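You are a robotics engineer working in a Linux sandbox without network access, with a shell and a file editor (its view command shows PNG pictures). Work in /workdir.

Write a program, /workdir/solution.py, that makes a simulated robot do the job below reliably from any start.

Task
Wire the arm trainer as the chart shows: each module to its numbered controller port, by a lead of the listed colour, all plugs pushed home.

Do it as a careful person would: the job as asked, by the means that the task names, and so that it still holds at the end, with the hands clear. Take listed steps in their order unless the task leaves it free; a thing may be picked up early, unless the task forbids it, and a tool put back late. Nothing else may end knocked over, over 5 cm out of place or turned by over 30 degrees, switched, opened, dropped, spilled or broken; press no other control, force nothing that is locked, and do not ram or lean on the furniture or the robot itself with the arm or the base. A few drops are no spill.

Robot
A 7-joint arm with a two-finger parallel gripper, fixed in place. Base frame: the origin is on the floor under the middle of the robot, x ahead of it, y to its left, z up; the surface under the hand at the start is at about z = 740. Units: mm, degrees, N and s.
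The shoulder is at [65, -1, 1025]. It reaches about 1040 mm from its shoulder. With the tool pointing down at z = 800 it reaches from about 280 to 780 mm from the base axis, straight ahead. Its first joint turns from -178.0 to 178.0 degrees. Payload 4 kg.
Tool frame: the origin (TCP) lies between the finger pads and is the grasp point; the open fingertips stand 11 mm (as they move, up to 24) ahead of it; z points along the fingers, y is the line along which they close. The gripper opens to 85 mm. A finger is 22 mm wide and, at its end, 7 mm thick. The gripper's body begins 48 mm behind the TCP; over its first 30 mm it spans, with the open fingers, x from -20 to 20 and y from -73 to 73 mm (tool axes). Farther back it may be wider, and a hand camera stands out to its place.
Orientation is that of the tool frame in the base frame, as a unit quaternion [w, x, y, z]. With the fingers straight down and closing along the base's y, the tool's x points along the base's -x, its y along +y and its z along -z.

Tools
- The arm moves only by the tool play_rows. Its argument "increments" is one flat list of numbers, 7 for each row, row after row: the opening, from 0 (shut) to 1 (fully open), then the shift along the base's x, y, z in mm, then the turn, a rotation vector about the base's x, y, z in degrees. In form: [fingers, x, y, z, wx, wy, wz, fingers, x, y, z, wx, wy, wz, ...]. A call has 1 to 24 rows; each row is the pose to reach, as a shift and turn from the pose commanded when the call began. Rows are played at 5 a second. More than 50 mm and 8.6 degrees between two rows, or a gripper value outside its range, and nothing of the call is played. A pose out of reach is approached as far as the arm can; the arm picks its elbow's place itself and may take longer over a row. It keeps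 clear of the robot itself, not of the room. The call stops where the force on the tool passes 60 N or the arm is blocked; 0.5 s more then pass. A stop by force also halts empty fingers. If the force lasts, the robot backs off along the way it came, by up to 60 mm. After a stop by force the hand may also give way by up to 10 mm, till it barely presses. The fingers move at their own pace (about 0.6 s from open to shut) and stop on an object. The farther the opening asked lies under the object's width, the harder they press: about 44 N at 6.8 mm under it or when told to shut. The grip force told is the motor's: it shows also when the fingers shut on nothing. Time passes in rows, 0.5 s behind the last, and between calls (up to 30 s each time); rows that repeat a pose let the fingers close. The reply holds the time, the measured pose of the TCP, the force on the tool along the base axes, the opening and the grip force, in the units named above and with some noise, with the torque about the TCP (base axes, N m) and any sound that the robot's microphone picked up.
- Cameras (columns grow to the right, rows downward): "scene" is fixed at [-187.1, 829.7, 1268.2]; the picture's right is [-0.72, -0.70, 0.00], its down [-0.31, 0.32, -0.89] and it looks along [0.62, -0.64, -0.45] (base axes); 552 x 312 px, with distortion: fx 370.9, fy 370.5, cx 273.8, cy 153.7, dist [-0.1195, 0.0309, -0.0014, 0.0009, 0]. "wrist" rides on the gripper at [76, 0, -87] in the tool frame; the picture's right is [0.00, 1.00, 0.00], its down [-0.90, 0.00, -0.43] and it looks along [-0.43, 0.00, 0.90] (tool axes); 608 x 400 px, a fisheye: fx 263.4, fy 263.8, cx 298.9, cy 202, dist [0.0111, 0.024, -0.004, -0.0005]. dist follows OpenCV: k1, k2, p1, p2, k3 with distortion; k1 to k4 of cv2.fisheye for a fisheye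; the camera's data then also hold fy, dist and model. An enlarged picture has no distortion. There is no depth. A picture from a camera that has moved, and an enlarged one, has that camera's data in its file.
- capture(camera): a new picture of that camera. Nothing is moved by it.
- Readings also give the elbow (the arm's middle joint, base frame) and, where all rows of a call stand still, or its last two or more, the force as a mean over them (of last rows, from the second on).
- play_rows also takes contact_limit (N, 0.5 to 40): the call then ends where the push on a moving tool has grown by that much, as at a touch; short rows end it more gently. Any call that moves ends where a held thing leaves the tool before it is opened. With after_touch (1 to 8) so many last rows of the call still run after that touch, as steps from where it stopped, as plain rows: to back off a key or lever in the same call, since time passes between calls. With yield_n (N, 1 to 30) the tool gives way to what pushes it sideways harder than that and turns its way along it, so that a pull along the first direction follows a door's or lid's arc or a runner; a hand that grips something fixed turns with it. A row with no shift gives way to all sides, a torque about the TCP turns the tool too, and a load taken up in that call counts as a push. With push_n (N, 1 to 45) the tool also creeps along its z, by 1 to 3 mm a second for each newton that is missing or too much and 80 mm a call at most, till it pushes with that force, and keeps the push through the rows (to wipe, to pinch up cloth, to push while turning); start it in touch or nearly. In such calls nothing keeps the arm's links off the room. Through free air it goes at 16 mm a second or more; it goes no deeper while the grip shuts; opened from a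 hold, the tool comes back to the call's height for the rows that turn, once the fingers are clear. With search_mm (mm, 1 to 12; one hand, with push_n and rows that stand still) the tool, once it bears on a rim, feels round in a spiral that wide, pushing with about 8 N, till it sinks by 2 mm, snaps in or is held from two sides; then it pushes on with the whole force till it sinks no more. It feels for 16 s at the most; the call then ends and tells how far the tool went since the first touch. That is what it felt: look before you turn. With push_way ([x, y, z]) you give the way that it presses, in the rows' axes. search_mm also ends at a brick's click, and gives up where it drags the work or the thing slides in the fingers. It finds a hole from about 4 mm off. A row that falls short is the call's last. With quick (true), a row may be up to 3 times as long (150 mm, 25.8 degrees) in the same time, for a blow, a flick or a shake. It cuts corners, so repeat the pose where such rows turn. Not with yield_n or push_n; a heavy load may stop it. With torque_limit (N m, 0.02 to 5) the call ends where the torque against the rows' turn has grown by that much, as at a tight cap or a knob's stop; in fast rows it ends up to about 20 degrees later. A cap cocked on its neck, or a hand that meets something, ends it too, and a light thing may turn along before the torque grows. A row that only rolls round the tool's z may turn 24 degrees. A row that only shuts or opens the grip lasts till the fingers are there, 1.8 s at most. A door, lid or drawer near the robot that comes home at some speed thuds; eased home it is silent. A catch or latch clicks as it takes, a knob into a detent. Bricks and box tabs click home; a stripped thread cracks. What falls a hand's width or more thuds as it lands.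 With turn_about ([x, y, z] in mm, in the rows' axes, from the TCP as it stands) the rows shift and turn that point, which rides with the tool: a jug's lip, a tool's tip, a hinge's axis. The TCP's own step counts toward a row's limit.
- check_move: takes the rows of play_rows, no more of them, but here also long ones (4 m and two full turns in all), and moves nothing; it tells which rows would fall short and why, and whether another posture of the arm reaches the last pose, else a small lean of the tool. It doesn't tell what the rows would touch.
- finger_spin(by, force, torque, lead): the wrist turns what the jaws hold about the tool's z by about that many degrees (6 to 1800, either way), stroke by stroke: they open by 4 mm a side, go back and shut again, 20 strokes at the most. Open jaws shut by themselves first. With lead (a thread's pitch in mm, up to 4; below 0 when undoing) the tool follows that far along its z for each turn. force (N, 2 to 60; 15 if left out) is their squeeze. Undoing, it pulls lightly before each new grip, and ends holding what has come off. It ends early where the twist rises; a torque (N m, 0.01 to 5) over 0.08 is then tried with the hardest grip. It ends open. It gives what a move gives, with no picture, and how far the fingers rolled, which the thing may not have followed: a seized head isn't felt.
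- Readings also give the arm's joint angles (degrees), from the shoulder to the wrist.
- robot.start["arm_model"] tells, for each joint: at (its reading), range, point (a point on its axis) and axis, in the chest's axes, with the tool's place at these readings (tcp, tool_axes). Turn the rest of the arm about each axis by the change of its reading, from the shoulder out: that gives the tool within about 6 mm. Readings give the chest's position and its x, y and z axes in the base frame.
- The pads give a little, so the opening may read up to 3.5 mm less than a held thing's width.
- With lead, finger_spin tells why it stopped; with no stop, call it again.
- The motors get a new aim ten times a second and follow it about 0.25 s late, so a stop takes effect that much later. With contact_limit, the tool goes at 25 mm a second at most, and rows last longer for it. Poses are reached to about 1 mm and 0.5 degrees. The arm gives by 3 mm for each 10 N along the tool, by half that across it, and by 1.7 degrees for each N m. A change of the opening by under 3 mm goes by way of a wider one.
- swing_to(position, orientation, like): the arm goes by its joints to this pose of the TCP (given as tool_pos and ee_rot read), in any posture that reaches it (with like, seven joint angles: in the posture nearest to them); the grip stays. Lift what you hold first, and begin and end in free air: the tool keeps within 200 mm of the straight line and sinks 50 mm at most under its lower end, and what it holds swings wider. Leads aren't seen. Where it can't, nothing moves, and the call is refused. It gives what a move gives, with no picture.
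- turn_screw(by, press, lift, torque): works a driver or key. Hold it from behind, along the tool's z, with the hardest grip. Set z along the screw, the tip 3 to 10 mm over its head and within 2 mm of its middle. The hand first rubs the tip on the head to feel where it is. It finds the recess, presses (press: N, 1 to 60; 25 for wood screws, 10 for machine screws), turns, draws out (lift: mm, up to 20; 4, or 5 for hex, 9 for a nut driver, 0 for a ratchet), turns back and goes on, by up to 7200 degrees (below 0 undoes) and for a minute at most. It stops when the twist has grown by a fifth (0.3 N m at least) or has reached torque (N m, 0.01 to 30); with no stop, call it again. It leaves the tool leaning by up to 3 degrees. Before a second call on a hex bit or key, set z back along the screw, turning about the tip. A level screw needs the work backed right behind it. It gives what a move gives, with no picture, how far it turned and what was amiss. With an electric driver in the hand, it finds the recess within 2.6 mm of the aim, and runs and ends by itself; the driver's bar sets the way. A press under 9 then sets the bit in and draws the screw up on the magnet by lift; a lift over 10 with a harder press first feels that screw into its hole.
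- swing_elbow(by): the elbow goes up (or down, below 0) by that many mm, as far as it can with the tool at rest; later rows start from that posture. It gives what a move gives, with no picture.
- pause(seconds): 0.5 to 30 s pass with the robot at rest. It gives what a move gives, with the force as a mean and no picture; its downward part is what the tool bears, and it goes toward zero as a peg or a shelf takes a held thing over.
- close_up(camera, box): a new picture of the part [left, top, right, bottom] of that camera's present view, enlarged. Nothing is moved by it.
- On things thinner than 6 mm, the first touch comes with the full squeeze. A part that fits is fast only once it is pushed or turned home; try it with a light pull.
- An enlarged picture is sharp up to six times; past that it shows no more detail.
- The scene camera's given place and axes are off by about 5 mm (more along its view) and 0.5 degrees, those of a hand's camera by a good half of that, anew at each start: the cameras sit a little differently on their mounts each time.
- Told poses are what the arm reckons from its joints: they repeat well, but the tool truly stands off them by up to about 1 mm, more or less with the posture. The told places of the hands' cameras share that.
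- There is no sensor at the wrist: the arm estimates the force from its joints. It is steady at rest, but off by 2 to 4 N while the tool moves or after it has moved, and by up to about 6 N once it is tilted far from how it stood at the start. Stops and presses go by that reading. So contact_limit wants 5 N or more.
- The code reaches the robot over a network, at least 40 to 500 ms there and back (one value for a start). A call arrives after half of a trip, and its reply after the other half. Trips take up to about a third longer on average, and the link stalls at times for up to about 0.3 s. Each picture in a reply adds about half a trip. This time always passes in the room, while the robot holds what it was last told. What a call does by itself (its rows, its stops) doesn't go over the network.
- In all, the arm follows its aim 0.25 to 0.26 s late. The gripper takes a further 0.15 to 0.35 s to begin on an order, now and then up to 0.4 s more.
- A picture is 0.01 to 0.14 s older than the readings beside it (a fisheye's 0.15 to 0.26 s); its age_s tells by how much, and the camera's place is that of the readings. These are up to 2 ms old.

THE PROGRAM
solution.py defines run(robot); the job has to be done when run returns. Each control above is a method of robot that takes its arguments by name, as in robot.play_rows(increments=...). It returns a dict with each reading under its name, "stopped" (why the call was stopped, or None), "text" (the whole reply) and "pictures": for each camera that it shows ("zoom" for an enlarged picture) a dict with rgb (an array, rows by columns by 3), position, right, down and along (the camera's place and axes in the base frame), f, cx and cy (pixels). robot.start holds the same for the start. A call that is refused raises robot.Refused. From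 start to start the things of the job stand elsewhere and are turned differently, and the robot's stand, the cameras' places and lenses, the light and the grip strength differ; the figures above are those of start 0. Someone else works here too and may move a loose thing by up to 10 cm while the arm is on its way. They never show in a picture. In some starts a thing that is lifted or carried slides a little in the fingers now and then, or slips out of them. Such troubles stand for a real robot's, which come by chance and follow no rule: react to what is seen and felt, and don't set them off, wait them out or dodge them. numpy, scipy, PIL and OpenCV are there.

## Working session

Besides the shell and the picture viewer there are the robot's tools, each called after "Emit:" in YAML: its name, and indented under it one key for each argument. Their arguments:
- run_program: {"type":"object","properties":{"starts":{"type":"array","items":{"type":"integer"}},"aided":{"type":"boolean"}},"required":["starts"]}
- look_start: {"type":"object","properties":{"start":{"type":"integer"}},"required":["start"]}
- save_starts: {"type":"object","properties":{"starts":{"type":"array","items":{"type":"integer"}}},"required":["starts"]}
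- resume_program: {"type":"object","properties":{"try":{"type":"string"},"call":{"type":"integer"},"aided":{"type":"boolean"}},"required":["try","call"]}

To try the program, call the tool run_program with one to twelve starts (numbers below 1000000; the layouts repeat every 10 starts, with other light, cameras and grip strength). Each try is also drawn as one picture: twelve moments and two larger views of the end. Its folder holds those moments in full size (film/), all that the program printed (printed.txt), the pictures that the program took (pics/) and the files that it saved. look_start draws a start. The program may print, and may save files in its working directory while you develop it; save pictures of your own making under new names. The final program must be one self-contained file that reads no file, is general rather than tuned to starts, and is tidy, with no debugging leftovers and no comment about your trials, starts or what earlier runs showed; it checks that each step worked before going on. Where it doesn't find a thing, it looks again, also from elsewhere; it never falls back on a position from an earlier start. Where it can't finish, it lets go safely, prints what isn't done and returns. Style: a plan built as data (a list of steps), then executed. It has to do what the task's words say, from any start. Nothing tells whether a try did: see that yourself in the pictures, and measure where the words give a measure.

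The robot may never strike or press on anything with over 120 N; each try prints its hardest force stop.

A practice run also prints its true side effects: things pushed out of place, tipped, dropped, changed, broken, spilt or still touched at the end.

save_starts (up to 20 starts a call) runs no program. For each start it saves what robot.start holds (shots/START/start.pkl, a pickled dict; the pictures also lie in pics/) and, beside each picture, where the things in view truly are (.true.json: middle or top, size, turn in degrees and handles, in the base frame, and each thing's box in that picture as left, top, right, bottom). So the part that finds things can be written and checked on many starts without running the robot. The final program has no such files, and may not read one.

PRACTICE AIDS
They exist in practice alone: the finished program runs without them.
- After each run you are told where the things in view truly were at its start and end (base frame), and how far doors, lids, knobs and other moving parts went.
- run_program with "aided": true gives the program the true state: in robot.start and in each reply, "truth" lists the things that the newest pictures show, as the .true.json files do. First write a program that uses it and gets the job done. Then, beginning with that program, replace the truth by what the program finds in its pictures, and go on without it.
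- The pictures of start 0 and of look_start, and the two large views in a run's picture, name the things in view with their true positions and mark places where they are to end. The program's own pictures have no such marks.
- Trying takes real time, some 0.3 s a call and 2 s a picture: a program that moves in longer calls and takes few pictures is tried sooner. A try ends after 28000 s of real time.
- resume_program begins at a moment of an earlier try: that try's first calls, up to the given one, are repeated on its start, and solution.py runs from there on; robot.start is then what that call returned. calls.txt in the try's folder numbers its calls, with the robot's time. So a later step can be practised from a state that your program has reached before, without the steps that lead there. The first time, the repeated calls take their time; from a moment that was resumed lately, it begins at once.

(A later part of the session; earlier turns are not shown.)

```bash
cd /workdir; cat src/c_survey.py
```

```text
# ---------------------------------------------------------------------------- the survey

# The sockets in the deck's frame, whose origin is the middle of the controller's top.
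SOCKETS = np.vstack([grid((-76, -38, 0, 38, 76), (-21, 21), (0,)),
                     grid((-135, -25, 85, 195), (-107, 123), (0,)), grid((-135, 195), (8,), (0,))])
PORTS, MODULES = np.split(np.arange(len(SOCKETS)), 2)


def find_mat(pictures):
    """The rough frame of the trainer's deck, from the blue mat; its y points away from the robot."""
    points = raster((-1200, 1200, -1200, 1200), 10) + (TABLE_Z + 15) * UP
    blue = 0
    for view in map(View.of, pictures):
        red, green, tint = cv2.split(cv2.GaussianBlur(view.rgb * white_balance(view.rgb), (0, 0), 1))
        mask = (tint - red > 0.13 * (tint + 15)) & (tint > 1.03 * green) & (tint > 35)
        blue = np.maximum(blue, view.sample(points, mask.astype(np.float32)))
    fits = []
    for angle in range(0, 180, 2):
        x, y, _ = abs(raster((-550, 551, -551, 550), 10) @ euler("Z", angle)).transpose(2, 0, 1)
        shape = 1.5 * ((x < MAT[1]) & (y < MAT[3])) - 0.5 * ((x < MAT[1] + 40) & (y < MAT[3] + 40))
        score = cv2.filter2D(blue, -1, shape.astype(np.float32), borderType=cv2.BORDER_CONSTANT)
        fits.append((score.max() / (shape > 0).sum(), angle, score.argmax()))
    share, angle, index = max(fits)
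    if share < 0.25:
        return None
    centre = points.reshape(-1, 3)[index] + 25 * UP
    return frame(euler("Z", angle if heading(angle + 90) @ centre > 0 else angle - 180), centre)


def search_mat(arm):
    """Finds the mat in the first pictures, or else by looking round."""
    deck = find_mat(arm.robot.start["pictures"].values())
    pictures = []
    for side in (60, 20, -20, -60):
        if deck is not None:
            break
        arm.move(frame(attitude(side, 25), 450 * heading(side) + (TABLE_Z + 380) * UP))
        pictures += arm.call("capture", camera="wrist")["pictures"].values()
        deck = find_mat(pictures)
    if deck is None:
        raise Trouble("the trainer's mat is nowhere to be seen")
    return deck


def calibrate(views, deck, doubt):
    """The camera's true mount and the deck's frame, from the sockets that several views show.

    doubt is how far the deck's height may be off.
    """
    sights = [(view, ring) for view in views for ring in find_rings(view, deck, (-280, 280, -200, 200), 0.72)]
    if len(sights) < 30:
        return None
    rings, votes = np.array([ring for _, ring in sights]), []
    for angle in range(-10, 11):
        shifts = (apply(inv(deck), rings)[:, None] - SOCKETS @ euler("Z", angle).T).reshape(-1, 3)
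        support = np.exp(-(cdist(shifts, shifts) / 8) ** 2).sum(1)
        votes.append((support.max(), angle, *shifts[support.argmax()]))
    _, angle, *shift = max(votes)
    deck = deck @ frame(euler("Z", angle), shift)
    gaps = cdist(rings, apply(deck, SOCKETS))
    sure = gaps.min(1) < 15
    sockets = SOCKETS[gaps.argmin(1)[sure]] - RING_DEPTH * UP
    to_camera = np.array([inv(view.pose) for view, _ in sights])[sure]
    seen = apply(to_camera, rings[sure, None])[:, 0]

    def unpack(x):
        return frame(turn(x[3:6]), x[:3]), deck @ frame(euler("Z", x[9]), (x[7], x[8], doubt * x[6]))

    def residuals(x):
        mount, true_deck = unpack(x)
        local = apply(inv(mount) @ to_camera @ true_deck, sockets[:, None])[:, 0]
        errors = local[:, :2] - seen[:, :2] / seen[:, 2:] * local[:, 2:]
        return np.concatenate([errors.ravel() / 0.3, x[:3] / 3, x[3:6] / 0.4, x[6:7]])

    fit = least_squares(residuals, np.zeros(10), loss="soft_l1")
    dbg("calibrate", len(sights), int(sure.sum()), len(np.unique(sockets, axis=0)), "rms", 0.3 * fit.fun[:-7].std(), "mount", fit.x[:3], fit.x[3:6], "deck", place(unpack(fit.x)[1]), bearing(unpack(fit.x)[1][:3, 0]))  #D
    return unpack(fit.x) if len(np.unique(sockets, axis=0)) >= 17 and np.median(abs(fit.fun)) < 4 else None


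def lettering(shade):
    """The writing in a strip (bright on dark), cut out and brought to a standard size."""
    shade = cv2.normalize(shade.astype(np.float32), None, 0, 255, cv2.NORM_MINMAX).astype(np.uint8)
    _, ink = cv2.threshold(shade, 0, 1, cv2.THRESH_OTSU)
    letters = [part for part in blobs(ink) if np.ptp(part[:, 1]) > 0.18 * len(ink)
               and part.min() > 0 and (part.max(0) < np.array(ink.shape[::-1]) - 1).all()]
    if not letters:
        raise Trouble("some writing can't be read")
    x, y, width, height = cv2.boundingRect(np.vstack(letters).astype(np.int32))
    cut = cv2.resize(shade[y:y + height, x:x + width].astype(np.float32), (96, 24), interpolation=cv2.INTER_AREA)
    cut = cv2.GaussianBlur(cut, (0, 0), 1.2)
    return (cut - cut.mean()).ravel() / norm(cut - cut.mean())


def pair_up(written, printed):
    """For each piece of writing on the chart, the index of the same one on the trainer."""
    likeness = np.array(written) @ np.array(printed).T
    rows, matches = linear_sum_assignment(-likeness)
    dbg("likeness", likeness[rows, matches], "next", np.sort(likeness, 1)[:, -2])  #D
    if np.sort(likeness[rows, matches])[1] < 0.35:      # the last one is told by being left over
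        raise Trouble("the chart's writing doesn't match the trainer's")
    return matches


def chart_bars(view, gains, count):
    """The chart's coloured bars from top to bottom, as (colour, left end, right end)."""
    balanced = cv2.GaussianBlur(view.rgb * white_balance(view.rgb), (0, 0), 0.7)
    pale, bright = balanced.min(2), balanced.max(2)
    paper = morph(pale, cv2.MORPH_DILATE, 6) > 0.7 * np.percentile(pale, 90)
    masks = colour_masks(view.rgb, gains)
    bars = []
    coloured = ((bright - pale > 0.24 * (bright + 25)) & paper).astype(np.uint8)
    for part in blobs(cv2.morphologyEx(coloured, cv2.MORPH_CLOSE, np.ones((1, 15)))):     # letters may cut a bar
        shares = {colour: mask[part[:, 1], part[:, 0]].mean() for colour, mask in masks.items()}
        if len(part) < 80 or max(shares.values()) < 0.3:
            continue
        along, across = np.linalg.svd(part - part.mean(0), full_matrices=False)[2]
        reach = part @ along * np.sign(along[0])
        if 3 < np.ptp(reach) / (np.ptp(part @ across) + 1) < 14:
            ends = part[reach < reach.min() + 2].mean(0), part[reach > reach.max() - 2].mean(0)
            bars.append((len(part), max(shares, key=shares.get), *ends))
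    if len(bars) < count:
        raise Trouble("the chart isn't fully in view")
    bars = sorted(bars, key=lambda bar: -bar[0])[:count]
    return sorted((bar[1:] for bar in bars), key=lambda bar: bar[1][1] + bar[2][1])


def chart_layout(bars):
    """Maps the chart (a bar runs from x = 0 to 1; y counts rows) to pixels."""
    ends = np.array([end for bar in bars for end in bar[1:]])
    sheet = grid(range(len(bars)), (0, 1))[:, ::-1]
    warp, agree = cv2.findHomography(sheet, ends, cv2.RANSAC, 0.04 * norm(ends[1] - ends[0]))
    if warp is None or not agree.reshape(-1, 2).any(1).all() or agree.sum() < len(ends) - 3:
        raise Trouble("the chart's rows aren't made out")

    def to_pixels(points):
        return cv2.perspectiveTransform(np.array(points, np.float32, ndmin=3), warp)

    return to_pixels


def read_chart(arm, deck, gains, count):
    """The chart's rows as (colour, lettering of the number, lettering of the name)."""
    wide = arm.photo(apply(deck, grid((-330, 330), (200, 440), (0,)).tolist() + [[0, 400, 260]]))
    extent = chart_layout(chart_bars(wide, gains, count))(grid((-0.4, 2.2), (-0.8, count - 0.2)))[0]
    rays = np.column_stack([(extent - wide.centre) / wide.focal, np.ones(4)])
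    view = arm.photo(apply(wide.pose, 500 * rays))
    bars = chart_bars(view, gains, count)
    to_pixels = chart_layout(bars)

    def strip(left, right, row):
        points = np.dstack(np.meshgrid(np.arange(left, right, 0.003), row + np.linspace(-0.46, 0.46, 48)))
        return lettering(255 - cv2.remap(view.rgb.max(2), to_pixels(points), None, cv2.INTER_LINEAR,
                                         borderMode=cv2.BORDER_REPLICATE))

    return [(bar[0], strip(-0.27, -0.02, row), strip(1.015, 2.04, row)) for row, bar in enumerate(bars)]


@lru_cache(None)
def hand_parts(opening):
    """Points on the parts of the hand, in the tool frame; with each part the gap that is tight, and an ample one."""
    half, sides = opening / 2, np.array([[-1], [1]])

    def both(x, y, z):
        return grid(x, (sides * y).ravel(), z)

    tips = both((-PAD, 0, PAD), (BODY[1] + 2, half + 1, half + 7), (FINGERTIP,))
    fingers = [both((-PAD, PAD), (BODY[1] + 2, half + 7), (12, 0, -10)), both((-PAD, PAD), (half + 14,), (14, 2, -12))]
    links = [both((-19.5, 19.5), (8, 16, half + 13), (-15, -27, -42, -60)), both((-14, 14), (34, 44), (-25,)),
             both((-14, 14), (56,), (-45,)), both((-14, 14), (68,), (-68,))]
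    rest = [heading(np.arange(0, 360, 30.0)) * radius + z * UP
            for radius, z in ((40, -78), (40, -105), (44, -140), (48, -190), (52, -250), (55, -310))]
    rest += [grid((-54,), (-16, 0, 16), (-83, -102, -122)), both((68, 87), (13,), (-82,)),
             both((95,), (13,), (-102,)), both((75,), (15, 45), (-145, -170))]
    return (tips, -1.5, 0.5), (np.vstack(fingers), -1.5, 3.5), (np.vstack(links), -3, 7), (np.vstack(rest), 4, 18)


class Relief:
    """How high things stand on the table, as a map from above."""

    STEP, HALF = 2.0, 760

    def __init__(self, centre):
        self.corner = centre[:2] - self.HALF
        self.heights = np.full((int(2 * self.HALF / self.STEP),) * 2, TABLE_Z, np.float32)

    def cells(self, points):
        return np.clip(np.rint((points[..., :2] - self.corner) / self.STEP).astype(int), 0, len(self.heights) - 1)

    def add(self, pose, box, top):
        """Puts a block on the map, given in the frame of a pose."""
        outline = apply(pose, corners(box, top))
        block = cv2.fillConvexPoly(np.zeros(self.heights.shape, np.uint8), self.cells(outline), 1) > 0
        self.heights[block] = np.maximum(self.heights[block], outline[:, 2].max())

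    def at(self, points, image=None):
        cells = self.cells(points)
        return (self.heights if image is None else image)[cells[..., 1], cells[..., 0]]

    @cached_property
    def layers(self):
        """The heights that occur; and for each, how far the cells lie outside what is at least so high."""
        def within(mask):
            return self.STEP * np.minimum(cv2.distanceTransform(mask.astype(np.uint8), cv2.DIST_L2, 5), self.HALF)

        levels = np.unique(self.heights)
        return levels, np.dstack([within(self.heights < level) - within(self.heights >= level) for level in levels])

    def gap(self, points):
        """How far points are from the nearest thing on the finished map; below 0 within it."""
        levels, outside = self.layers
        aside, above = self.at(points, outside), points[..., 2:].astype(np.float32) - levels
        return (np.sqrt(np.maximum(aside, 0) ** 2 + np.maximum(above, 0) ** 2)
                + np.minimum(np.maximum(aside, above), 0)).min(-1)


Plug = namedtuple("Plug", "colour pose strand agreement", defaults=(0, 1))


class Bench:
    """What is known of the trainer and the leads; `look` brings it up to date."""

    def __init__(self, arm):
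        self.arm = arm
        arm.fingers(AJAR)
        self.home = search_mat(arm)                     # the deck's frame as it stood at first
        views = self.view_sockets()
        arm.mount, self.home = calibrate(views, self.home, 20)
        self.touch_deck()
        arm.mount, self.home = calibrate(views, self.home, 0) or (arm.mount, self.home)
        self.deck = self.home
        self.seated = {}                                # socket: its plug, posed in the deck's frame
        self.gains = self.marks = None

    def view_sockets(self):
        """Pictures of the trainer with the hand turned different ways, enough to calibrate by."""
        views = []
        for along, side in ((-70, 160), (-70, 20), (130, 20), (130, 130), (30, 140), (30, 40), (-70, 90)):
            side += bearing(self.home[:3, 0])
            self.arm.move(self.arm.aimed(apply(self.home, along * AHEAD) - 80 * heading(side), 300, side, 25))
            views.append(self.arm.photo(apply(self.home, corners((along - 130, along + 130, -150, 165)))))
            if len(views) >= 4 and calibrate(views, self.home, 20):
                return views
        raise Trouble("the trainer's sockets aren't found")

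    def touch_deck(self):
        """Feels the deck's height with the fingertips, between the rows of ports."""
        above = frame(attitude(bearing(self.home[:3, 0]) + 165, 0), place(self.home) + (FINGERTIP + 18) * UP)
        self.arm.move(shifted(above, 60 * UP), above)
        if self.arm.feel(-36 * UP, step=1.5):
            dbg("felt", self.arm.pose[2, 3] - FINGERTIP - self.home[2, 3], place(self.arm.pose))  #D
            self.home = shifted(self.home, (self.arm.pose[2, 3] - FINGERTIP - self.home[2, 3]) * UP)
        self.arm.move(shifted(above, 60 * UP))

    def socket(self, index):
        return apply(self.deck, SOCKETS[index])

    def read_wiring(self):
        """The chart's rows as (colour, port's socket, module's socket)."""
        for across in (0, -120, 120):
            try:
                self.look(across)
                names = [self.printed(socket, MODULE_LABEL) for socket in MODULES]
                numbers = [self.printed(socket, (-16, 16, 9, 28) if SOCKETS[socket, 1] > 0
                                        else (-16, 16, -28, -9)) for socket in PORTS]
                self.arm.move(self.arm.aimed(apply(self.home, [across, 190, 0]), 460,
                                             bearing(self.home[:3, 1]), 58))
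                colours, chart_numbers, chart_names = zip(*read_chart(self.arm, self.home, self.gains, len(names)))
                return list(zip(colours, PORTS[pair_up(chart_numbers, numbers)],
                                MODULES[pair_up(chart_names, names)]))
            except Trouble as trouble:
                dbg("chart", trouble)  #D
                reason = trouble
        raise reason

    def printed(self, socket, box):
        return lettering(self.top.sample(apply(self.deck, SOCKETS[socket] + raster(box, 0.3))).min(2))

    def look(self, across=0.0):
        """Looks down on it all, from the middle or from farther along the mat."""
        side = bearing(self.home[:3, 1])
        axes = attitude(side, 16)
        eye = apply(self.home, [across, -70, 420 - DECK])
        self.arm.move(frame(axes, eye - axes @ place(self.arm.camera_in_tool)))
        self.arm.unwind()
        self.top = self.top_view()
        if self.gains is None:
            self.gains = white_balance(self.top.sample(apply(self.deck, raster(PLATE, 1))))
        self.masks = colour_masks(self.top.rgb, self.gains)
        self.follow_trainer()
        for socket in list(self.seated):
            if not self.still_seated(socket):
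                dbg("UNSEATED", socket)  #D
                del self.seated[socket]
        self.map_relief()
        self.find_plugs()
        dbg_top(self)  #D

    def still_seated(self, socket):
        """Whether a plug's colour shows over its socket, and the socket's ring doesn't."""
        plug = self.seated[socket]
        mask = self.masks[plug.colour]
        body = self.top.cover(np.zeros_like(mask), self.deck @ plug.pose, BODY - 1, 1) > 0
        dbg2("seated", socket, mask[body].mean())  #D
        return mask[body].mean() > 0.1 and not find_rings(
            self.top, self.deck @ frame(origin=SOCKETS[socket]), (-13, 13, -13, 13), 0.75)

    def top_view(self):
        """Three enlarged pictures, put together as one that looks straight down."""
        views = [self.arm.photo(apply(self.home, corners((left, left + 400, -200, 215), -DECK)))
                 for left in (-560, 160, -200)]
        pose = frame(self.home[:3, :3] @ euler("X", 180), place(views[0].pose))
        (x, y, height), step = apply(inv(self.home), place(pose)) + DECK * UP, 0.7
        top = View(np.zeros((int(560 / step), int(1240 / step), 3), np.uint8), pose, [height / step] * 2,
                   ((620 + x) / step, (290 - y) / step))
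        quad = apply(self.home, corners(PLATE))
        for view in views:
            warp = cv2.getPerspectiveTransform(*[v.project(quad).astype(np.float32) for v in (view, top)])
            cv2.warpPerspective(view.rgb, warp, top.rgb.shape[1::-1], top.rgb, borderMode=cv2.BORDER_TRANSPARENT)
        return top

    def follow_trainer(self):
        """Finds the deck anew by the marks that are printed on it."""
        points = apply(self.deck, raster((-340, 340, -270, 270), 0.6))
        features, traits = cv2.SIFT_create(3000).detectAndCompute(self.top.sample(points).min(2), None)
        found = apply(self.deck, [(0.6 * f.pt[0] - 340, 270 - 0.6 * f.pt[1], 0) for f in features])
        if self.marks is None:
            local = apply(inv(self.deck), found)
            left, right, near, far = MODULE_LABEL
            offset = local[:, None] - SOCKETS[MODULES]
            flat = ((abs(local[:, 0]) < CONTROLLER[1] - 5) & (abs(local[:, 1]) < CONTROLLER[3] - 3)
                    | ((offset[..., 0] > left) & (offset[..., 0] < right)
                       & (offset[..., 1] > near) & (offset[..., 1] < far)).any(1))
            self.marks = local[flat, :2], traits[flat]
        pairs = [(a.queryIdx, a.trainIdx) for a, b in cv2.BFMatcher().knnMatch(self.marks[1], traits, k=2)
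                 if a.distance < 0.85 * b.distance]
        if len(pairs) < 12:
            raise Trouble("the trainer isn't made out")
        before, now = self.marks[0][[a for a, _ in pairs]], found[[b for _, b in pairs], :2]
        motion, agree = cv2.estimateAffinePartial2D(before, now, ransacReprojThreshold=1.2)
        if motion is None or agree.sum() < 12:
            raise Trouble("the trainer isn't made out")
        before, now = before[agree[:, 0] > 0].mean(0), now[agree[:, 0] > 0].mean(0)
        axes = euler("Z", bearing(motion[:, 0]))
        self.deck = frame(axes, [*(now - axes[:2, :2] @ before), self.deck[2, 3]])
        dbg("deck", apply(inv(self.home), place(self.deck)), round(float(bearing(self.deck[:3, 0]) - bearing(self.home[:3, 0])), 2), "marks", int(agree.sum()))  #D

    def map_relief(self):
        """Maps what a plug can lie on (ground) and what the hand has to keep off (solid)."""
        self.ground = Relief(place(self.home))
        self.ground.add(self.home, MAT, -DECK)
        self.ground.add(self.deck, PLATE, 8 - DECK)
        self.ground.add(self.deck, CONTROLLER, 0)
        modules = [self.deck @ frame(origin=SOCKETS[socket]) for socket in MODULES]
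        for module in modules:
            self.ground.add(module, MODULE, 0)
        self.solid = deepcopy(self.ground)
        for module in modules:
            self.solid.add(module, MODULE_PART, 23)
        for socket in self.seated:
            for half, top in ((6.5, 2 * BODY[0]), (3, PLUG_HEIGHT)):       # body and boot
                self.solid.add(self.deck @ frame(origin=SOCKETS[socket]), (-half, half) * 2, top)
        for rise in range(0, 400, 50):                  # the chart leans back behind the mat
            self.solid.add(self.home, (-340, 340, 205 + rise / 4, 700), rise + 20)
        self.solid.add(self.home, (MAT[1] + 15, 740, -60, 500), 40)     # things may lie beside it

    def lying_at(self, pixel):
        """Where the middle of a plug is that lies on the ground and shows at this pixel."""
        points = self.top.on_level(pixel, np.arange(self.deck[2, 3] + BODY[2], TABLE_Z, -0.5))
        return points[np.argmax(points[:, 2] - BODY[2] <= self.ground.at(points) + 0.01)]

    def find_plugs(self):
        """Finds the loose plugs, and for each the strand of cable that it belongs to."""
        self.loose, self.strands = [], {}
        clues, scale = Clues(self.top, self.gains, place(self.home)), self.top.scale(place(self.home))
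        cover = self.top.cover
        for colour, mask in self.masks.items():
            joined, found = mask.copy(), []
            thickness = cv2.distanceTransform(morph(mask, cv2.MORPH_CLOSE, 0.8 * scale), cv2.DIST_L2, 5) / scale
            for socket, plug in self.seated.items():
                if plug.colour == colour:
                    cover(thickness, self.deck @ plug.pose, BODY + 2, 0)
            while thickness.max() > 3.4:            # thicker than cable
                pixel = np.unravel_index(thickness.argmax(), thickness.shape)[::-1]
                start = frame(origin=self.lying_at(pixel))
                rough, _ = clues.fit(start, colour, np.diag([5, 5, 0]), (0, 0, 180), effort=20)
                pose, agreement = max((clues.fit(guess, colour, np.diag([2, 2, 0]), (15, 10, 10), effort=15)
                                       for guess in (rough, rough @ REVERSED)), key=lambda fit: fit[1])
                dbg2("blob", colour, apply(inv(self.home), place(pose)), bearing(pose[:3, 0]), agreement, thickness.max())  #D
                cover(thickness, start, (7, 7, 0), 0)
                on_part = self.solid.at(place(pose)) > self.ground.at(place(pose))      # parts have colours too
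                if agreement > 0.6 + 0.28 * on_part and all(norm(place(pose) - place(p)) > 10 for p, _ in found):
                    middle = self.lying_at(self.top.project(place(pose)))
                    found.append((frame(euler("Z", bearing(pose[:3, 0])), middle), agreement))
                    cover(thickness, pose, BODY + 1, 0)
                    cover(joined, pose, (25, 1, 0), 1)
            self.strands[colour] = cv2.connectedComponents(morph(joined, cv2.MORPH_DILATE, 3 * scale))[1]
            self.loose += [Plug(colour, pose, self.strand_at(colour, place(pose)), agreement)
                           for pose, agreement in found]

    def strand_at(self, colour, point):
        strands = self.strands[colour]
        x, y = np.clip(np.rint(self.top.project(point)).astype(int), 0, np.array(strands.shape[::-1]) - 1)
        return strands[y, x]
```

```bash
cd /workdir; cat src/a_base.py
```

```text
"""Wires the arm trainer as its chart shows.

The hand camera surveys the trainer and reads the chart; from that a plan is made, one step for
each lead. A plug lies flat but goes in upright, so it is gripped at a slant from behind and the
hand then tips over. While the first plug of a lead is carried, the second hangs free and is laid
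down where it can be gripped in the same way.

Poses are 4 x 4 matrices in the base frame (or stacks of them); units are mm, degrees and N.
A plug's frame lies in the middle of its body, with x along the pin.
"""
from collections import Counter, namedtuple
from contextlib import suppress
from copy import deepcopy
from functools import cached_property, lru_cache

import cv2
import numpy as np
from numpy.linalg import inv, norm
from scipy.optimize import least_squares, linear_sum_assignment
from scipy.spatial.distance import cdist
from scipy.spatial.transform import Rotation

AHEAD, ASIDE, UP = np.eye(3)
TABLE_Z = 740.0

# The leads.
BODY = np.array([13.0, 6.0, 6.0])       # half sizes of a plug's body
ROUNDING = 2.1                          # radius of its edges
TIP = np.array([27.0, 0.0, 0.0])        # end of the pin
BOOT = np.array([-21.0, 0.0, 0.0])      # where the cable leaves the plug
DIAGONAL = 17.0                         # across the body's edges
PIN = 14.0
PLUG_HEIGHT = 34.0                      # of a seated plug
CABLE = 284.0
BEND = 22.0                             # the length over which a hanging cable bends

# Range of hue; strong and weak channel; their least contrast; brightness from which glare sets in.
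COLOURS = {"red": (-12, 12, 0, 2, 0.34, 170),
           "orange": (12, 39, 0, 2, 0.39, 170),
           "yellow": (39, 70, 0, 2, 0.33, 170),
           "green": (105, 160, 1, 2, 0.20, 190),
           "blue": (205, 236, 2, 1, 0.22, 255)}

# The trainer: boxes as (left, right, near, far), heights above the mat.
DECK = 30.0                             # tops of the controller and the modules
RING_DEPTH = 0.7                        # a socket's ring shows this far under the deck
MAT = (-437, 437, -183, 183)
PLATE = (-220, 220, -160, 160)
CONTROLLER = (-98, 98, -50, 50)
MODULE = (-80, 20, -40, 24)             # from its socket, as are the next two
MODULE_PART = (-76, -29, -14, 19)
MODULE_LABEL = (-79, 19, -39, -18)

# The hand.
STROKE = 85.0
FINGERTIP = 23.8                        # ahead of the TCP when nearly shut
PAD = 11.0                              # half a finger's width
AJAR = 25.0                             # the opening with which a plug is approached and left

UNFIT = 1000.0                          # a pose that costs this much can't be used


class Trouble(Exception):
    """A step didn't work out as it should."""


# ---------------------------------------------------------------------------- geometry

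def wrap(angle):
    return (angle + 180) % 360 - 180


def heading(angle):
    angle = np.radians(angle)
    return np.stack([np.cos(angle), np.sin(angle), np.zeros_like(angle)], -1)


def bearing(vector):
    return np.degrees(np.arctan2(vector[..., 1], vector[..., 0]))


def unit(vector):
    return vector / (norm(vector, axis=-1, keepdims=True) + 1e-9)


def level_distance(a, b):
    return norm(a[..., :2] - b[..., :2], axis=-1)


def euler(order, *angles):
    angles = np.stack(np.broadcast_arrays(*angles), -1)
    turns = Rotation.from_euler(order, angles.reshape(-1, len(order)), degrees=True)
    return turns.as_matrix().reshape(angles.shape[:-1] + (3, 3))


def turn(vector):
    turns = Rotation.from_rotvec(np.reshape(vector, (-1, 3)), degrees=True)
    return turns.as_matrix().reshape(np.shape(vector) + (3,))


def turn_between(a, b):
    """The rotation vector, in base axes, from the orientation of pose a to that of pose b."""
    return Rotation.from_matrix(b[..., :3, :3] @ inv(a[..., :3, :3])).as_rotvec(degrees=True)


def frame(axes=np.eye(3), origin=(0, 0, 0)):
    pose = np.tile(np.eye(4), np.broadcast_shapes(np.shape(axes)[:-2], np.shape(origin)[:-1]) + (1, 1))
    pose[..., :3, :3], pose[..., :3, 3] = axes, origin
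    return pose


def place(pose):
    return pose[..., :3, 3]


def shifted(pose, shift):
    return frame(pose[..., :3, :3], place(pose) + shift)


def apply(pose, points):
    """Points given in the pose's frame, in the base frame."""
    points = np.asarray(points, float)
    origin = place(pose) if pose.ndim == 2 or points.ndim == 1 else place(pose)[..., None, :]
    return points @ np.swapaxes(pose[..., :3, :3], -1, -2) + origin


def grid(*ranges):
    """All combinations of the values, one to a row."""
    return np.stack(np.meshgrid(*ranges, indexing="ij"), -1).reshape(-1, len(ranges)).astype(float)


def corners(box, z=0.0):
    left, right, near, far = box
    return np.array([[left, near, z], [right, near, z], [right, far, z], [left, far, z]], float)


def raster(box, step):
    """The points of a box as the pixels of a picture taken from above."""
    left, right, near, far = box
    x, y = np.meshgrid(np.arange(left, right, step), np.arange(far, near, -step))
    return np.dstack([x, y, np.zeros_like(x)])


def attitude(side, lean):
    """Tool axes with the camera toward the bearing `side` and the fingers leaning that way."""
    return euler("ZYX", side, -np.asarray(lean), 180)


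def tilt_and_spin(pose):
    """A tool's orientation as its tilt from straight down (a rotation vector) and its camera's bearing."""
    along = pose[..., :3, 2]
    axis = np.cross(-UP, along)
    size = norm(axis, axis=-1, keepdims=True) + 1e-12
    tilt = axis / size * np.degrees(np.arctan2(size, -along[..., 2:]))
    return tilt, bearing((turn(-tilt) @ pose[..., :3, :3])[..., 0])


def shortfall(value, least, ample):
    """The cost of a margin: 0 where it is ample, 10 at the least that will do, unfit below that."""
    return 10 * np.clip((ample - value) / (ample - least), 0, None) + UNFIT * (value < least)


# ---------------------------------------------------------------------------- pictures

def pick_out(image, pixels):
    return cv2.remap(image, pixels.astype(np.float32), None, cv2.INTER_LINEAR)


class View:
    """A picture together with the camera that took it."""

    def __init__(self, rgb, pose, focal, centre, model=None, dist=None):
        self.rgb, self.pose, self.model, self.dist = rgb, pose, model, dist
        self.focal, self.centre = np.array(focal, float), np.array(centre, float)

    @classmethod
    def of(cls, picture):
        axes = np.column_stack([picture["right"], picture["down"], picture["along"]])
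        pose = frame(Rotation.from_matrix(axes).as_matrix(), picture["position"])
        return cls(picture["rgb"], pose, (picture["f"], picture.get("fy", picture["f"])),
                   (picture["cx"], picture["cy"]), picture.get("model"), picture.get("dist"))

    def pixels(self, local):
        """Where points given in the camera's frame appear."""
        if self.model == "fisheye":
            radius = norm(local[..., :2], axis=-1, keepdims=True) + 1e-9
            angle = np.arctan2(radius, local[..., 2:])
            plane = local[..., :2] / radius * angle * np.polyval([*self.dist[3::-1], 1], angle ** 2)
        else:
            plane = local[..., :2] / np.maximum(local[..., 2:], 1e-3)
            if self.dist is not None:
                k1, k2, _, _, k3 = self.dist
                squared = np.minimum((plane ** 2).sum(-1, keepdims=True), 1.5)
                plane = plane * np.polyval([k3, k2, k1, 1], squared)
        return plane * self.focal + self.centre

    def project(self, points):
        return self.pixels(apply(inv(self.pose), points))

    def scale(self, point):
        """Pixels to the mm at that point."""
        return self.focal[0] / apply(inv(self.pose), point)[..., 2]

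    def on_level(self, pixels, z):
        """The points at height z that the pixels of an undistorted picture show."""
        plane = (np.asarray(pixels) - self.centre) / self.focal
        ray = np.concatenate([plane, np.ones_like(plane[..., :1])], -1) @ self.pose[:3, :3].T
        return place(self.pose) + ray * ((z - self.pose[2, 3]) / ray[..., 2])[..., None]

    def sample(self, points, image=None):
        """The picture (or an image that matches it) at a two-dimensional array of points."""
        return pick_out(self.rgb if image is None else image, self.project(points))

    def cover(self, image, pose, half_sizes, value):
        """Paints over a box where it shows, in an image that matches the picture."""
        outline = self.project(apply(pose, grid((-1, 1), (-1, 1), (-1, 1)) * half_sizes))
        return cv2.fillConvexPoly(image, cv2.convexHull(np.rint(outline).astype(np.int32)), value)


def white_balance(rgb):
    """Gains that make the picture's brighter parts grey."""
    pixels = rgb.reshape(-1, 3).astype(np.float32) + 1
    pale = pixels.min(1)
    pixels = pixels[(pale > np.percentile(pale, 55)) & (pixels.max(1) < 250)]
    return 1 / np.median(pixels / pixels.mean(1, keepdims=True), 0)


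def tints(rgb, gains, slack=0):
    """For each colour of lead, how strongly the pixels have it; over 1 is beyond doubt."""
    balanced = cv2.GaussianBlur(rgb.astype(np.float32) * gains.astype(np.float32), (0, 0), 0.6)
    hue, _, value = cv2.split(cv2.cvtColor(balanced, cv2.COLOR_RGB2HSV))
    return {name: ((hue - low + slack) % 360 < high - low + 2 * slack)
            * np.clip((balanced[..., strong] - balanced[..., weak]) / least / (np.minimum(value, glare) + 25), 0, 2)
            for name, (low, high, strong, weak, least, glare) in COLOURS.items()}


def colour_masks(rgb, gains):
    return {name: (tint > 1).astype(np.uint8) for name, tint in tints(rgb, gains).items()}


def morph(mask, operation, radius):
    size = 2 * max(1, int(round(radius))) + 1
    return cv2.morphologyEx(mask, operation, cv2.getStructuringElement(cv2.MORPH_ELLIPSE, (size, size)))


def blobs(mask):
    """The pixels (column, row) of each connected part of a mask."""
    count, labels, boxes, _ = cv2.connectedComponentsWithStats(mask)
    return [np.argwhere(labels[y:y + h, x:x + w] == k)[:, ::-1] + (x, y)
            for k, (x, y, w, h, _) in enumerate(boxes) if k]


def find_rings(view, plane, box, least):
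    """The empty sockets that show within a box on a plane, best first."""
    step, half = 0.4, 23
    radius = np.hypot(*np.mgrid[-half:half + 1, -half:half + 1]) * step
    ring = 1.0 * ((radius > 4.4) & (radius < 7.6)) + 0.8 * ((radius > 2.2) & (radius < 3.0))
    points = apply(plane, raster(box, step))
    score = cv2.matchTemplate(view.sample(points).min(2).astype(np.float32),
                              cv2.GaussianBlur(ring.astype(np.float32), (0, 0), 0.8), cv2.TM_CCOEFF_NORMED)
    peaks = (score == morph(score, cv2.MORPH_DILATE, 10)) & (score > least)
    found = []
    for y, x in sorted(np.argwhere(peaks[1:-1, 1:-1]) + 1, key=lambda at: -score[at[0], at[1]]):
        dx, dy = [(a - c) / (2 * (a - 2 * b + c) - 1e-9)
                  for a, b, c in (score[y, x - 1:x + 2], score[y - 1:y + 2, x])]
        found.append(points[y + half, x + half] + plane[:3, :2] @ [dx * step, -dy * step])
    return found


# ---------------------------------------------------------------------------- a plug in a picture

# Points on the edges of pin and boot: place along the plug; radius; the edge's slope, if it runs lengthwise;
# its weight; the way along the plug in which colour lies; angles round the plug from the camera's side.
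ROUND_EDGES = np.array([(*edge, angle) for *edge, angles in [
    (26.75, 0.7, np.nan, 2.0, 0, (-25, 25)),
    (25.65, 1.2, -0.45, 1.0, 0, (-90, 90)),
    (23.5, 1.7, 0.0, 0.6, 0, (-90, 90)),
    (20.0, 1.7, 0.0, 0.6, 0, (-90, 90)),
    (-13.0, 3.9, np.nan, 1.2, 1, (-45, -15, 15, 45)),
    (-16.5, 3.3, 0.17, 0.6, 0, (-90, 90)),
    (-19.5, 2.8, 0.17, 0.6, 0, (-90, 90)),
    (-21.0, 1.9, np.nan, 1.5, -1, (-25, 25))] for angle in angles])

# Points of a plug, and how much it counts that they have its colour.
PATCHES = np.vstack([grid((-9, -3, 3, 9), (-2.5, 2.5), (0,), (0.125,)), [[-23.5, 0, 0, 0.15]],
                     grid((-19, -17.5, 20, 24), (0,), (0,), (-0.25,))])
PIN_AND_BOOT = grid((19, 21.5, 24, -16.5, -18, -19.5), (0,), (0,))
REVERSED = frame(euler("Z", 180))


def contour(eye):
    """The edges of a plug as they show from each of these places in its frame.

    Gives points, the way the edge runs at each, the way to its coloured side, and their weights.
    """
    core, parts = BODY - ROUNDING - [0, 0.05, 0.05], []
    behind = eye[:, :1] < -BODY[0]
    for axis, count, weight in ((AHEAD, 6, 0.6), (ASIDE, 5, 1.0), (UP, 5, 1.0)):
        for sign in (-1, 1):
            corner = 0
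            for _ in range(2):
                outward = sign * unit(np.cross(axis, eye - corner))
                corner = np.sign(outward) * core
            points = (corner + ROUNDING * outward)[:, None] + np.outer(np.linspace(-1, 1, count), axis * core)
            across = (points * unit(np.cross(AHEAD, eye))[:, None]).sum(-1)
            hidden = behind & (points[..., 0] < -11) & (abs(across) < 4)
            parts.append((*np.broadcast_arrays(points, axis, -outward[:, None]), weight * ~hidden))
    along, radius, slope, weight, coloured, angle = ROUND_EDGES.T[..., None]
    angle = np.arctan2(eye[:, None, 2:], eye[:, None, 1:2]) + np.radians(angle)
    outward = np.cos(angle) * ASIDE + np.sin(angle) * UP
    runs = np.where(np.isnan(slope), np.cross(AHEAD, outward), AHEAD + slope * outward)
    parts.append((*np.broadcast_arrays(along * AHEAD + radius * outward, runs, coloured * AHEAD),
                  weight.T * (behind | (coloured.T < 1))))
    return [np.concatenate(part, 1) for part in zip(*parts)]


def edge_map(rgb, blur):
    """Each pixel's edge as cosine and sine of twice its direction; faint edges count like strong ones."""
    image = cv2.GaussianBlur(np.sqrt(rgb.astype(np.float32) + 4), (0, 0), blur)
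    image -= 0.5 * image.mean(2, keepdims=True)
    dx, dy = blur * cv2.Sobel(image, -1, 1, 0), blur * cv2.Sobel(image, -1, 0, 1)
    xx, yy, xy = (dx * dx).sum(2), (dy * dy).sum(2), (dx * dy).sum(2)
    return np.dstack([yy - xx, -2 * xy]) / (morph(xx + yy, cv2.MORPH_DILATE, 2 * blur) + 0.4)[..., None]


class Clues:
    """The edges and colours of a picture, to which plugs are fitted."""

    def __init__(self, view, gains, point, roll=0.0):
        scale = float(view.scale(point))
        self.rolled = frame(euler("X", roll))       # the plugs are known to be turned so about their pins
        self.view, self.tints = view, tints(view.rgb, gains, slack=8)
        self.shade = np.log(cv2.GaussianBlur(view.rgb.max(2).astype(np.float32), (0, 0), 0.4 * scale) + 10)
        blurs = sorted({max(blur, 0.7 / scale) for blur in (0.7, 0.35, 0.17)}, reverse=True)
        self.levels = [(blur, edge_map(view.rgb, blur * scale)) for blur in blurs]

    def agreement(self, poses, colour, level=-1):
        """How well plugs at these poses agree with the picture; about 1 for a clear one."""
        (blur, edges), tint = self.levels[level], self.tints[colour]
        local = inv(self.view.pose) @ poses @ self.rolled

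        def pixels(points):
            return self.view.pixels(apply(local, points))

        points, runs, inward, weights = contour(place(inv(local)))
        at = pixels(points)
        runs, reach = pixels(points + runs) - at, (pixels(points + inward) - at) * (0.35 + 1.5 * blur)
        weights = weights * norm(runs, axis=-1)
        cos, sin = np.moveaxis(unit(runs), -1, 0)
        match = (pick_out(edges, at) * np.dstack([cos * cos - sin * sin, 2 * cos * sin])).sum(-1)
        step = pick_out(tint, at + reach) - pick_out(tint, at - reach)
        match *= np.where(inward.any(-1), np.clip(0.15 + 2.5 * step, 0, 1), 1)
        filled = np.clip(2 * pick_out(tint, pixels(PATCHES[None, :, :3])) - 0.6, 0, 1) @ PATCHES[:, 3]
        gleam = np.tanh(2 * pick_out(self.shade, pixels(PIN_AND_BOOT[None])) @ np.sign(PIN_AND_BOOT[:, 0]) / 3)
        return (match * weights).sum(1) / weights.sum(1) + 0.3 * filled + 0.1 * gleam

    def fit(self, pose, colour, shifts, turns, effort=80):
        """The best pose for a plug near the given one, and its agreement.

        shifts are three vectors, and turns three angles about the plug's axes, by which it may well be off.
        """
        chance = np.random.default_rng(0)

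        def posed(x):
            return shifted(pose @ frame(turn(x[..., 3:] * turns)), x[..., :3] @ shifts)

        trials = chance.normal(size=(40 * effort, 6))
        for level, (blur, _) in enumerate(self.levels):
            for _ in range(5):
                merit = self.agreement(posed(trials), colour, level) - 0.006 * (trials ** 2).sum(1)
                best = trials[np.argsort(-merit)[:effort]]
                a, b, c = best[chance.integers(effort, size=(3, 8 * effort))]
                trials = np.vstack([best, a + 0.6 * (b - c) + chance.normal(0, 0.02 * blur, a.shape)])
        found = posed(best[:1])
        return found[0], self.agreement(found, colour)[0]

    def confirm(self, pose, colour, narrow, wide):
        """Fits a plug within narrow bounds, unless the picture clearly asks for the wide ones."""
        (near, fair), (far, better) = self.fit(pose, colour, *narrow, effort=30), self.fit(pose, colour, *wide)
        dbg("fit near", apply(inv(pose), place(near)), turn_between(frame(), inv(pose) @ near), fair, "far", apply(inv(pose), place(far)), turn_between(frame(), inv(pose) @ far), better)  #D
        return (far, better) if better > fair + 0.08 + max(0.93 - better, 0) else (near, fair)
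```

```bash
cd /workdir; sed -n 255,450p src/d_work.py
```

```text
        arm.asked = opening
        if changed:
            self.travel(shifted(tool, 16 * UP), 40)
        else:
            arm.move(shifted(tool, 35 * UP), shifted(tool, 16 * UP))
        if arm.feel(place(tool) - place(arm.pose), step=4):
            arm.nudge(1.5 * UP)
        if arm.pose[2, 3] - tool[2, 3] > 6:
            raise Trouble("the fingers landed on something")
        self.close_on(plug.colour, pose)
        if GRASPS.upright[choice] and not self.check_grip(self.photo_of_held(), 1.5):
            raise Trouble(f"the {plug.colour} plug isn't made out in the fingers")
        self.lift()
        self.tried.pop()
        self.source = pose
        return GRASPS.upright[choice]

    def close_on(self, colour, pose):
        """Shuts the fingers on a plug, flat or across its edges; if they catch a cable too, once more a little higher."""
        arm, opening = self.arm, self.arm.asked

        def shut():
            arm.fingers(0)
            if abs(arm.reply["opening"] - 12) > 1.5: dbg("OPENING", arm.reply["opening"])  #D
            return abs(arm.reply["opening"] - 2 * BODY[1]) < 1.5 or abs(arm.reply["opening"] - DIAGONAL) < 0.8

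        if not shut():
            arm.fingers(opening)
            arm.nudge(3 * UP)
            if not shut():
                raise Trouble("the fingers didn't close on the plug alone")
        self.colour, self.grip, self.source = colour, squared(inv(arm.pose) @ pose), None

    def photo_of_held(self):
        """A picture of the held plug and of what lies just ahead of its pin."""
        return self.arm.photo(apply(self.arm.pose @ self.grip, grid((-28, 64), (-26, 26), (-12, 12))))

    def check_grip(self, view, doubt):
        """Finds how the plug sits in the fingers, since it may slide or turn; tells whether it was made out."""
        pose = self.arm.pose @ self.grip
        axes = pose[:3, :3].T
        roll = 45 * (self.arm.reply["opening"] > DIAGONAL - 2)
        pose, agreement = Clues(view, self.bench.gains, place(pose), roll).confirm(
            pose, self.colour, (axes * [[doubt], [0.7], [0.3]], (0.7, 0.5 * doubt, 0.5)),
            (axes * [[4], [0.7], [3]], (0.7, 13, 0.5)))
        if agreement > 0.6:
            self.grip = inv(self.arm.pose) @ pose
        dbg("held tip", apply(self.grip, TIP), "angle", np.degrees(np.arctan2(self.grip[0, 0], self.grip[2, 0])), agreement)  #D
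        dbg_grip(self)  #D
        return agreement > 0.6

    def hanging(self, axes, tip):
        """The tool's poses with these axes at which the lead's free plug hangs with its tip at a point."""
        plug = frame(axes) @ self.grip
        aside = BEND * np.sqrt(2 * np.clip(1 - plug[..., 2:3, 0], 0, 2)) * unit(np.cross(UP, plug[..., :3, 1]))
        return frame(axes, tip + (drawn_length(plug, -UP) + norm(TIP - BOOT)) * UP - aside - apply(plug, BOOT))

    def drawing(self, axes, spot):
        """The tool's poses with these axes at which the lead has just drawn its free plug to a spot."""
        plug, way = frame(axes) @ self.grip, unit(spot[:3, 0] - 0.7 * UP)
        return frame(axes, apply(spot, BOOT) - (drawn_length(plug, way) - 6) * way - apply(plug, BOOT))

    def handiest(self, poses, like):
        """Of several series of poses (in columns), the one that the arm does best with its hand about as in `like`."""
        near = self.arm.within_reach(poses)
        cost = ((self.arm.strain(near) + norm(place(near) - place(poses), axis=-1)).max(0) + self.crowding(near[-1])
                + norm(turn_between(like, poses[0]), axis=-1) / 8)
        return near[:, cost.argmin()]

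    def lay(self, tip_now, spot, then):
        """Lifts the lead till its other plug hangs free, and lays that one down at the spot.

        then is the tool's next pose; the less the hand turns till then, the better the plug stays put.
        """
        arm, ahead, self.source = self.arm, spot[:3, 0], None
        dbg("lay at", apply(inv(self.bench.deck), place(spot)), "head", wrap(bearing(spot[:3, 0]) - bearing(self.bench.deck[:3, 0])))  #D
        tip = apply(spot, TIP) - BODY[2] * UP + 12 * ahead
        high = self.bench.solid.at(np.linspace(tip_now, tip, 60)[:, None] + raster((-12, 13, -13, 12), 6).reshape(-1, 3)).max() + 45
        high += 45 * (high > self.bench.deck[2, 3] + 45 + PLUG_HEIGHT - 1)       # cables arch over seated plugs
        axes = np.concatenate([[arm.pose[:3, :3], then[:3, :3]],
                               attitude(*grid(np.arange(0, 360, 10), (-35, -15, 0, 15, 30, 45, 60)).T)])
        slack, lifted = self.handiest(np.array([self.hanging(axes, point) for point in (
            tip_now - 45 * UP, [*tip_now[:2], high])]), arm.pose)
        arm.move(slack)
        arm.move(lifted, least=10)
        above = tip + 12 * (ahead + UP)
        over, low, leaning, laid = self.handiest(np.array([*(self.hanging(axes, point) for point in (
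            [*above[:2], high], above, tip - 18 * ahead - 14 * UP)), self.drawing(axes, spot)]), then)
        dbg("lay turn", norm(turn_between(laid, then)), "high", high)  #D
        arm.glide(over)
        arm.move(low, least=6)
        arm.move(leaning, laid, least=7)
        self.tether = place(spot)
        self.used.append((place(spot), False))

    def put_down(self, spot):
        """Puts the held plug down at the spot."""
        tool = spot @ inv(self.grip)
        dbg("put at", apply(inv(self.bench.deck), place(spot)), "head", wrap(bearing(spot[:3, 0]) - bearing(self.bench.deck[:3, 0])))  #D
        self.travel(shifted(tool, 14 * UP), 50)
        self.arm.feel(-13 * UP, step=4)
        self.arm.fingers(min((45, 35, AJAR), key=lambda opening: self.crowding(tool, opening) // 15))
        self.grip = None
        self.used.append((place(spot), True))
        self.rise_clear()

    # ------------------------------------------------------------------------ plugging in

    def over(self, point, side, height):
        """The tool's pose that holds the plug upright with its tip so high over a point."""
        return standing(point + height * UP, side) @ inv(self.grip)

    def side_costs(self, socket, grip):
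        """The cost of bringing a plug in this grip to a socket, with the hand on each of the sides."""
        seated = standing(self.bench.socket(socket) - PIN * UP, SIDES) @ inv(grip)
        return np.maximum(self.burden(seated), self.arm.strain(shifted(seated, 80 * UP))) + self.snagging(seated)

    def best_side(self, socket, other_end, failed=()):
        """The bearing from which the hand best brings the held plug to a socket, and its cost.

        The cable leaves on the far side, which should be toward its other end.
        """
        astray = abs(wrap(SIDES - bearing(self.bench.socket(socket) - other_end)[..., None]))
        cost = (self.side_costs(socket, self.grip) + (astray / 30) ** 2 + 0.5 * np.clip(astray - 100, 0, 40)
                + sum(40 * np.exp(-(wrap(SIDES - side) / 30) ** 2) for side in failed))
        return SIDES[cost.argmin(-1)], cost.min(-1)

    def arch_to(self, goal):
        """Takes the held plug to above a pose, all the way so high that its lead stays clear of the others."""
        poses = self.arm.path(self.arm.pose, goal)
        boots = apply(poses @ self.grip, BOOT) - self.tether - PLUG_HEIGHT * UP
        span = norm(boots[:, :2], axis=1)
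        leash = np.clip(max(span[0], span[-1] + 15), 170, 205)
        rise = np.sqrt(np.maximum(leash ** 2 - span ** 2, 55 ** 2)) - boots[:, 2]
        self.arm.move(*shifted(poses, np.maximum(rise, 30 - self.clearance(poses))[:, None] * UP))

    def depth(self, hole):
        return hole[2] - apply(self.arm.pose @ self.grip, TIP)[2]

    def sweep_clear(self, view, hole, side):
        """Pushes a cable that lies at the hole aside with the pin; tells whether there was one."""
        points = hole + 2 * UP + raster((-10, 10, -10, 10), 0.5)
        covered = points[self.cable_at(view, self.arm.pose @ self.grip, points) & (level_distance(points, hole) < 10)]
        if len(covered) < 40:
            return False
        middle = covered.mean(0)
        away = np.linalg.svd(covered - middle, full_matrices=False)[2][1]
        away *= np.sign(away @ (middle - hole) + 1e-6)
        start = hole + away * (away @ (middle - hole) - 8)
        dbg("SWEEP", len(covered), euler("Z", side).T @ (middle - hole), euler("Z", side).T @ away)  #D
        self.arm.move(self.over(start, side, 14), self.over(start, side, 5))
        self.arm.feel(-3.7 * UP)
        self.arm.feel(hole + 24 * away - start, step=4, limit=5)
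        self.arm.feel(-8 * away, step=4, limit=8)
        self.arm.move(shifted(self.arm.pose, 13 * UP), self.over(hole, side, 14))
        return True

    def sight_hole(self, view, hole):
        """Where the hole is as this picture has it, if its ring shows."""
        sunk = hole - RING_DEPTH * UP
        for ring in find_rings(view, frame(origin=sunk), (-18, 18, -18, 18), 0.6)[:1]:
            ray = unit(ring - place(view.pose))
            dbg("ring", (ring - sunk), "ray", ring + ray * (ray @ (sunk - ring)) - sunk)  #D
            return hole + (ring + ray * (ray @ (sunk - ring)) - sunk) * [1, 1, 0]
        dbg("NO RING")  #D
        return hole

    def insert(self, socket, side):
        """Pushes the held plug home into a socket, from another side if need be, and lets it go."""
        arm, bench = self.arm, self.bench
        hole, failed = bench.socket(socket), []
        self.travel(self.over(hole, side, 14), 30)
        while not self.seat(socket, side):
            failed.append(side)
            side, cost = self.best_side(socket, self.tether, failed)
            if len(failed) > 2 or cost >= UNFIT:
                raise Trouble("the plug doesn't go in")
            self.lift()
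            self.arch_to(self.over(hole, side, 14))
            self.travel(self.over(hole, side, 14), 30)
        bench.seated[socket] = Plug(self.colour, inv(bench.deck) @ standing(hole - PIN * UP, side))
        self.tools[socket] = inv(bench.deck) @ arm.pose
        arm.fingers(AJAR)
        self.grip = None
        arm.feel(-45 * arm.pose[:3, 2], step=5, limit=5)
        self.rise_clear()

    def seat(self, socket, side):
        """Aims the pin at the hole, and round it if it misses, and pushes; tells whether the plug went home."""
        arm, hole = self.arm, self.bench.socket(socket)
        offsets = [0 * AHEAD, *(2.1 * heading(np.array([180, -120, 60, 120, -60, 0])))]
        blocked = 0         # times in a row that something was in the way
        dbg("insert", socket, SOCKETS[socket], "side", wrap(side - bearing(self.bench.deck[:3, 0])), "cost", self.side_costs(socket, self.grip)[side // 10], "snag", self.snagging(self.over(hole, side, -PIN)[None]))  #D
        for _ in range(9):
            view = self.photo_of_held()
            if blocked and self.sweep_clear(view, hole, side):
```

```bash
cd /workdir; cat dev/heights.py; cat dev/rp.py; ls runs 2>/dev/null | tail -3; ls -d */ ; cat dev/lg.sh
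```

```text
import sys,time; from rp import *
import glob
for run in sys.argv[1:]:
    c=calls(run); st=state(run); n=max(int(f[-8:-4]) for f in glob.glob(f'/workdir/runs/{run}/state*'))
    vs=[view(c,k,st['mount']) for k in (n-2,n-1,n)]; out=[]; t=time.time()
    cl=[S.Clues(v,st['gains'],S.place(st['deck'])) for v in vs]
    for s in sorted(st['seated']):
        p=S.Plug(*st['seated'][s]); pose=st['deck']@p.pose; u=S.SOCKETS[s][0]; k=0 if u<-170 else 1 if u>170 else 2
        q,a=cl[k].fit(pose,p.colour,np.diag([0.3,0.3,3]),(40,0.7,0.7),effort=20)
        out.append(f'{s}:{q[2,3]-pose[2,3]:.1f}/{a:.2f}')
    print(run,*out,'%.1fs'%(time.time()-t))
"""offline helpers: S = the built solution, calls(run) = recorded calls"""
import sys,os,pickle,numpy as np,cv2
os.makedirs('/tmp/rp',exist_ok=True); os.chdir('/tmp/rp'); sys.path.insert(0,'/workdir')
import solution as S
from numpy.linalg import inv,norm
np.set_printoptions(precision=2,suppress=True,linewidth=200)
def calls(run):
    out=[]
    with open(f'/workdir/runs/{run}/calls.pkl','rb') as f:
        while True:
            try: out.append(pickle.load(f))
            except EOFError: return out
def state(run,n=None):
    fs=sorted(f for f in os.listdir(f'/workdir/runs/{run}') if f.startswith('state') and (n is None or int(f[5:9])<=n))
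    return pickle.load(open(f'/workdir/runs/{run}/{fs[-1]}','rb'))
def view(c,n,mount=np.eye(4)):
    v=S.View.of(list(c[n][2]['pictures'].values())[0]); v.pose=v.pose@mount; return v
class Fake:
    class Refused(Exception): pass
    def __init__(s,c,at=0): s.c=c; s.start=c[0][2]; s.i=at
    def __getattr__(s,name):
        def f(**k):
            s.i+=1
            while s.c[s.i][0]!=name: s.i+=1
            return s.c[s.i][2]
        return f
def pose_at(c,n):
    while not(isinstance(c[n][2],dict) and 'tool_pos' in c[n][2]): n-=1
    return c[n][2]
def bench_at(run,n,c=None):
    """the bench as it was after the look that ended with call n"""
    c=c or calls(run); b=S.Bench.__new__(S.Bench); b.arm=S.Arm(Fake(c,n-3)); st=state(run,n); b.arm.mount=st.pop('mount'); b.__dict__.update(st); b.seated={k:S.Plug(*p) for k,p in b.seated.items()}
    b.arm.take(pose_at(c,n)); b.arm.move=lambda *a,**k:None; b.arm.unwind=lambda:None
    b.look(); return b
def sheet(ims,n,W,out='a',names=None):
    ims=[cv2.resize(i if i.ndim==3 else cv2.cvtColor(i,cv2.COLOR_GRAY2RGB),(W,int(i.shape[0]*W/i.shape[1])),interpolation=cv2.INTER_AREA if i.shape[1]>W else cv2.INTER_LINEAR) for i in ims]
    for i,t in zip(ims,names or []): cv2.putText(i,str(t),(3,12),0,0.45,(255,0,255),1)
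    rows=[]
    for k in range(0,len(ims),n):
        r=ims[k:k+n]; H=max(i.shape[0] for i in r); r=np.hstack([np.pad(i,((0,H-i.shape[0]),(0,0),(0,0))) for i in r]); rows.append(np.pad(r,((0,0),(0,n*W-r.shape[1]),(0,0))))
    cv2.imwrite(f'/workdir/v/{out}.png',np.vstack(rows)[...,::-1])
020_start57
020_start58
020_start59
dev/
pics/
runs/
shots/
src/
src_v1/
src_v2/
src_v3/
src_v4/
src_v5/
src_v6/
start0/
v/
#!/bin/bash
# lg.sh RUN lo hi [all]
if [ -z "$4" ]; then F='^\[[0-9]*\]   \.\.'; else F='blob\|seated'; fi
awk -F'[][]' -v a=$2 -v b=$3 '$2>=a && $2<=b' /workdir/runs/$1/log.txt | grep -v "$F" | sed 's/real [0-9]* //; s/stopped in row/STOP/; s/: the force on.*//' | cut -c1-${W:-190}
```

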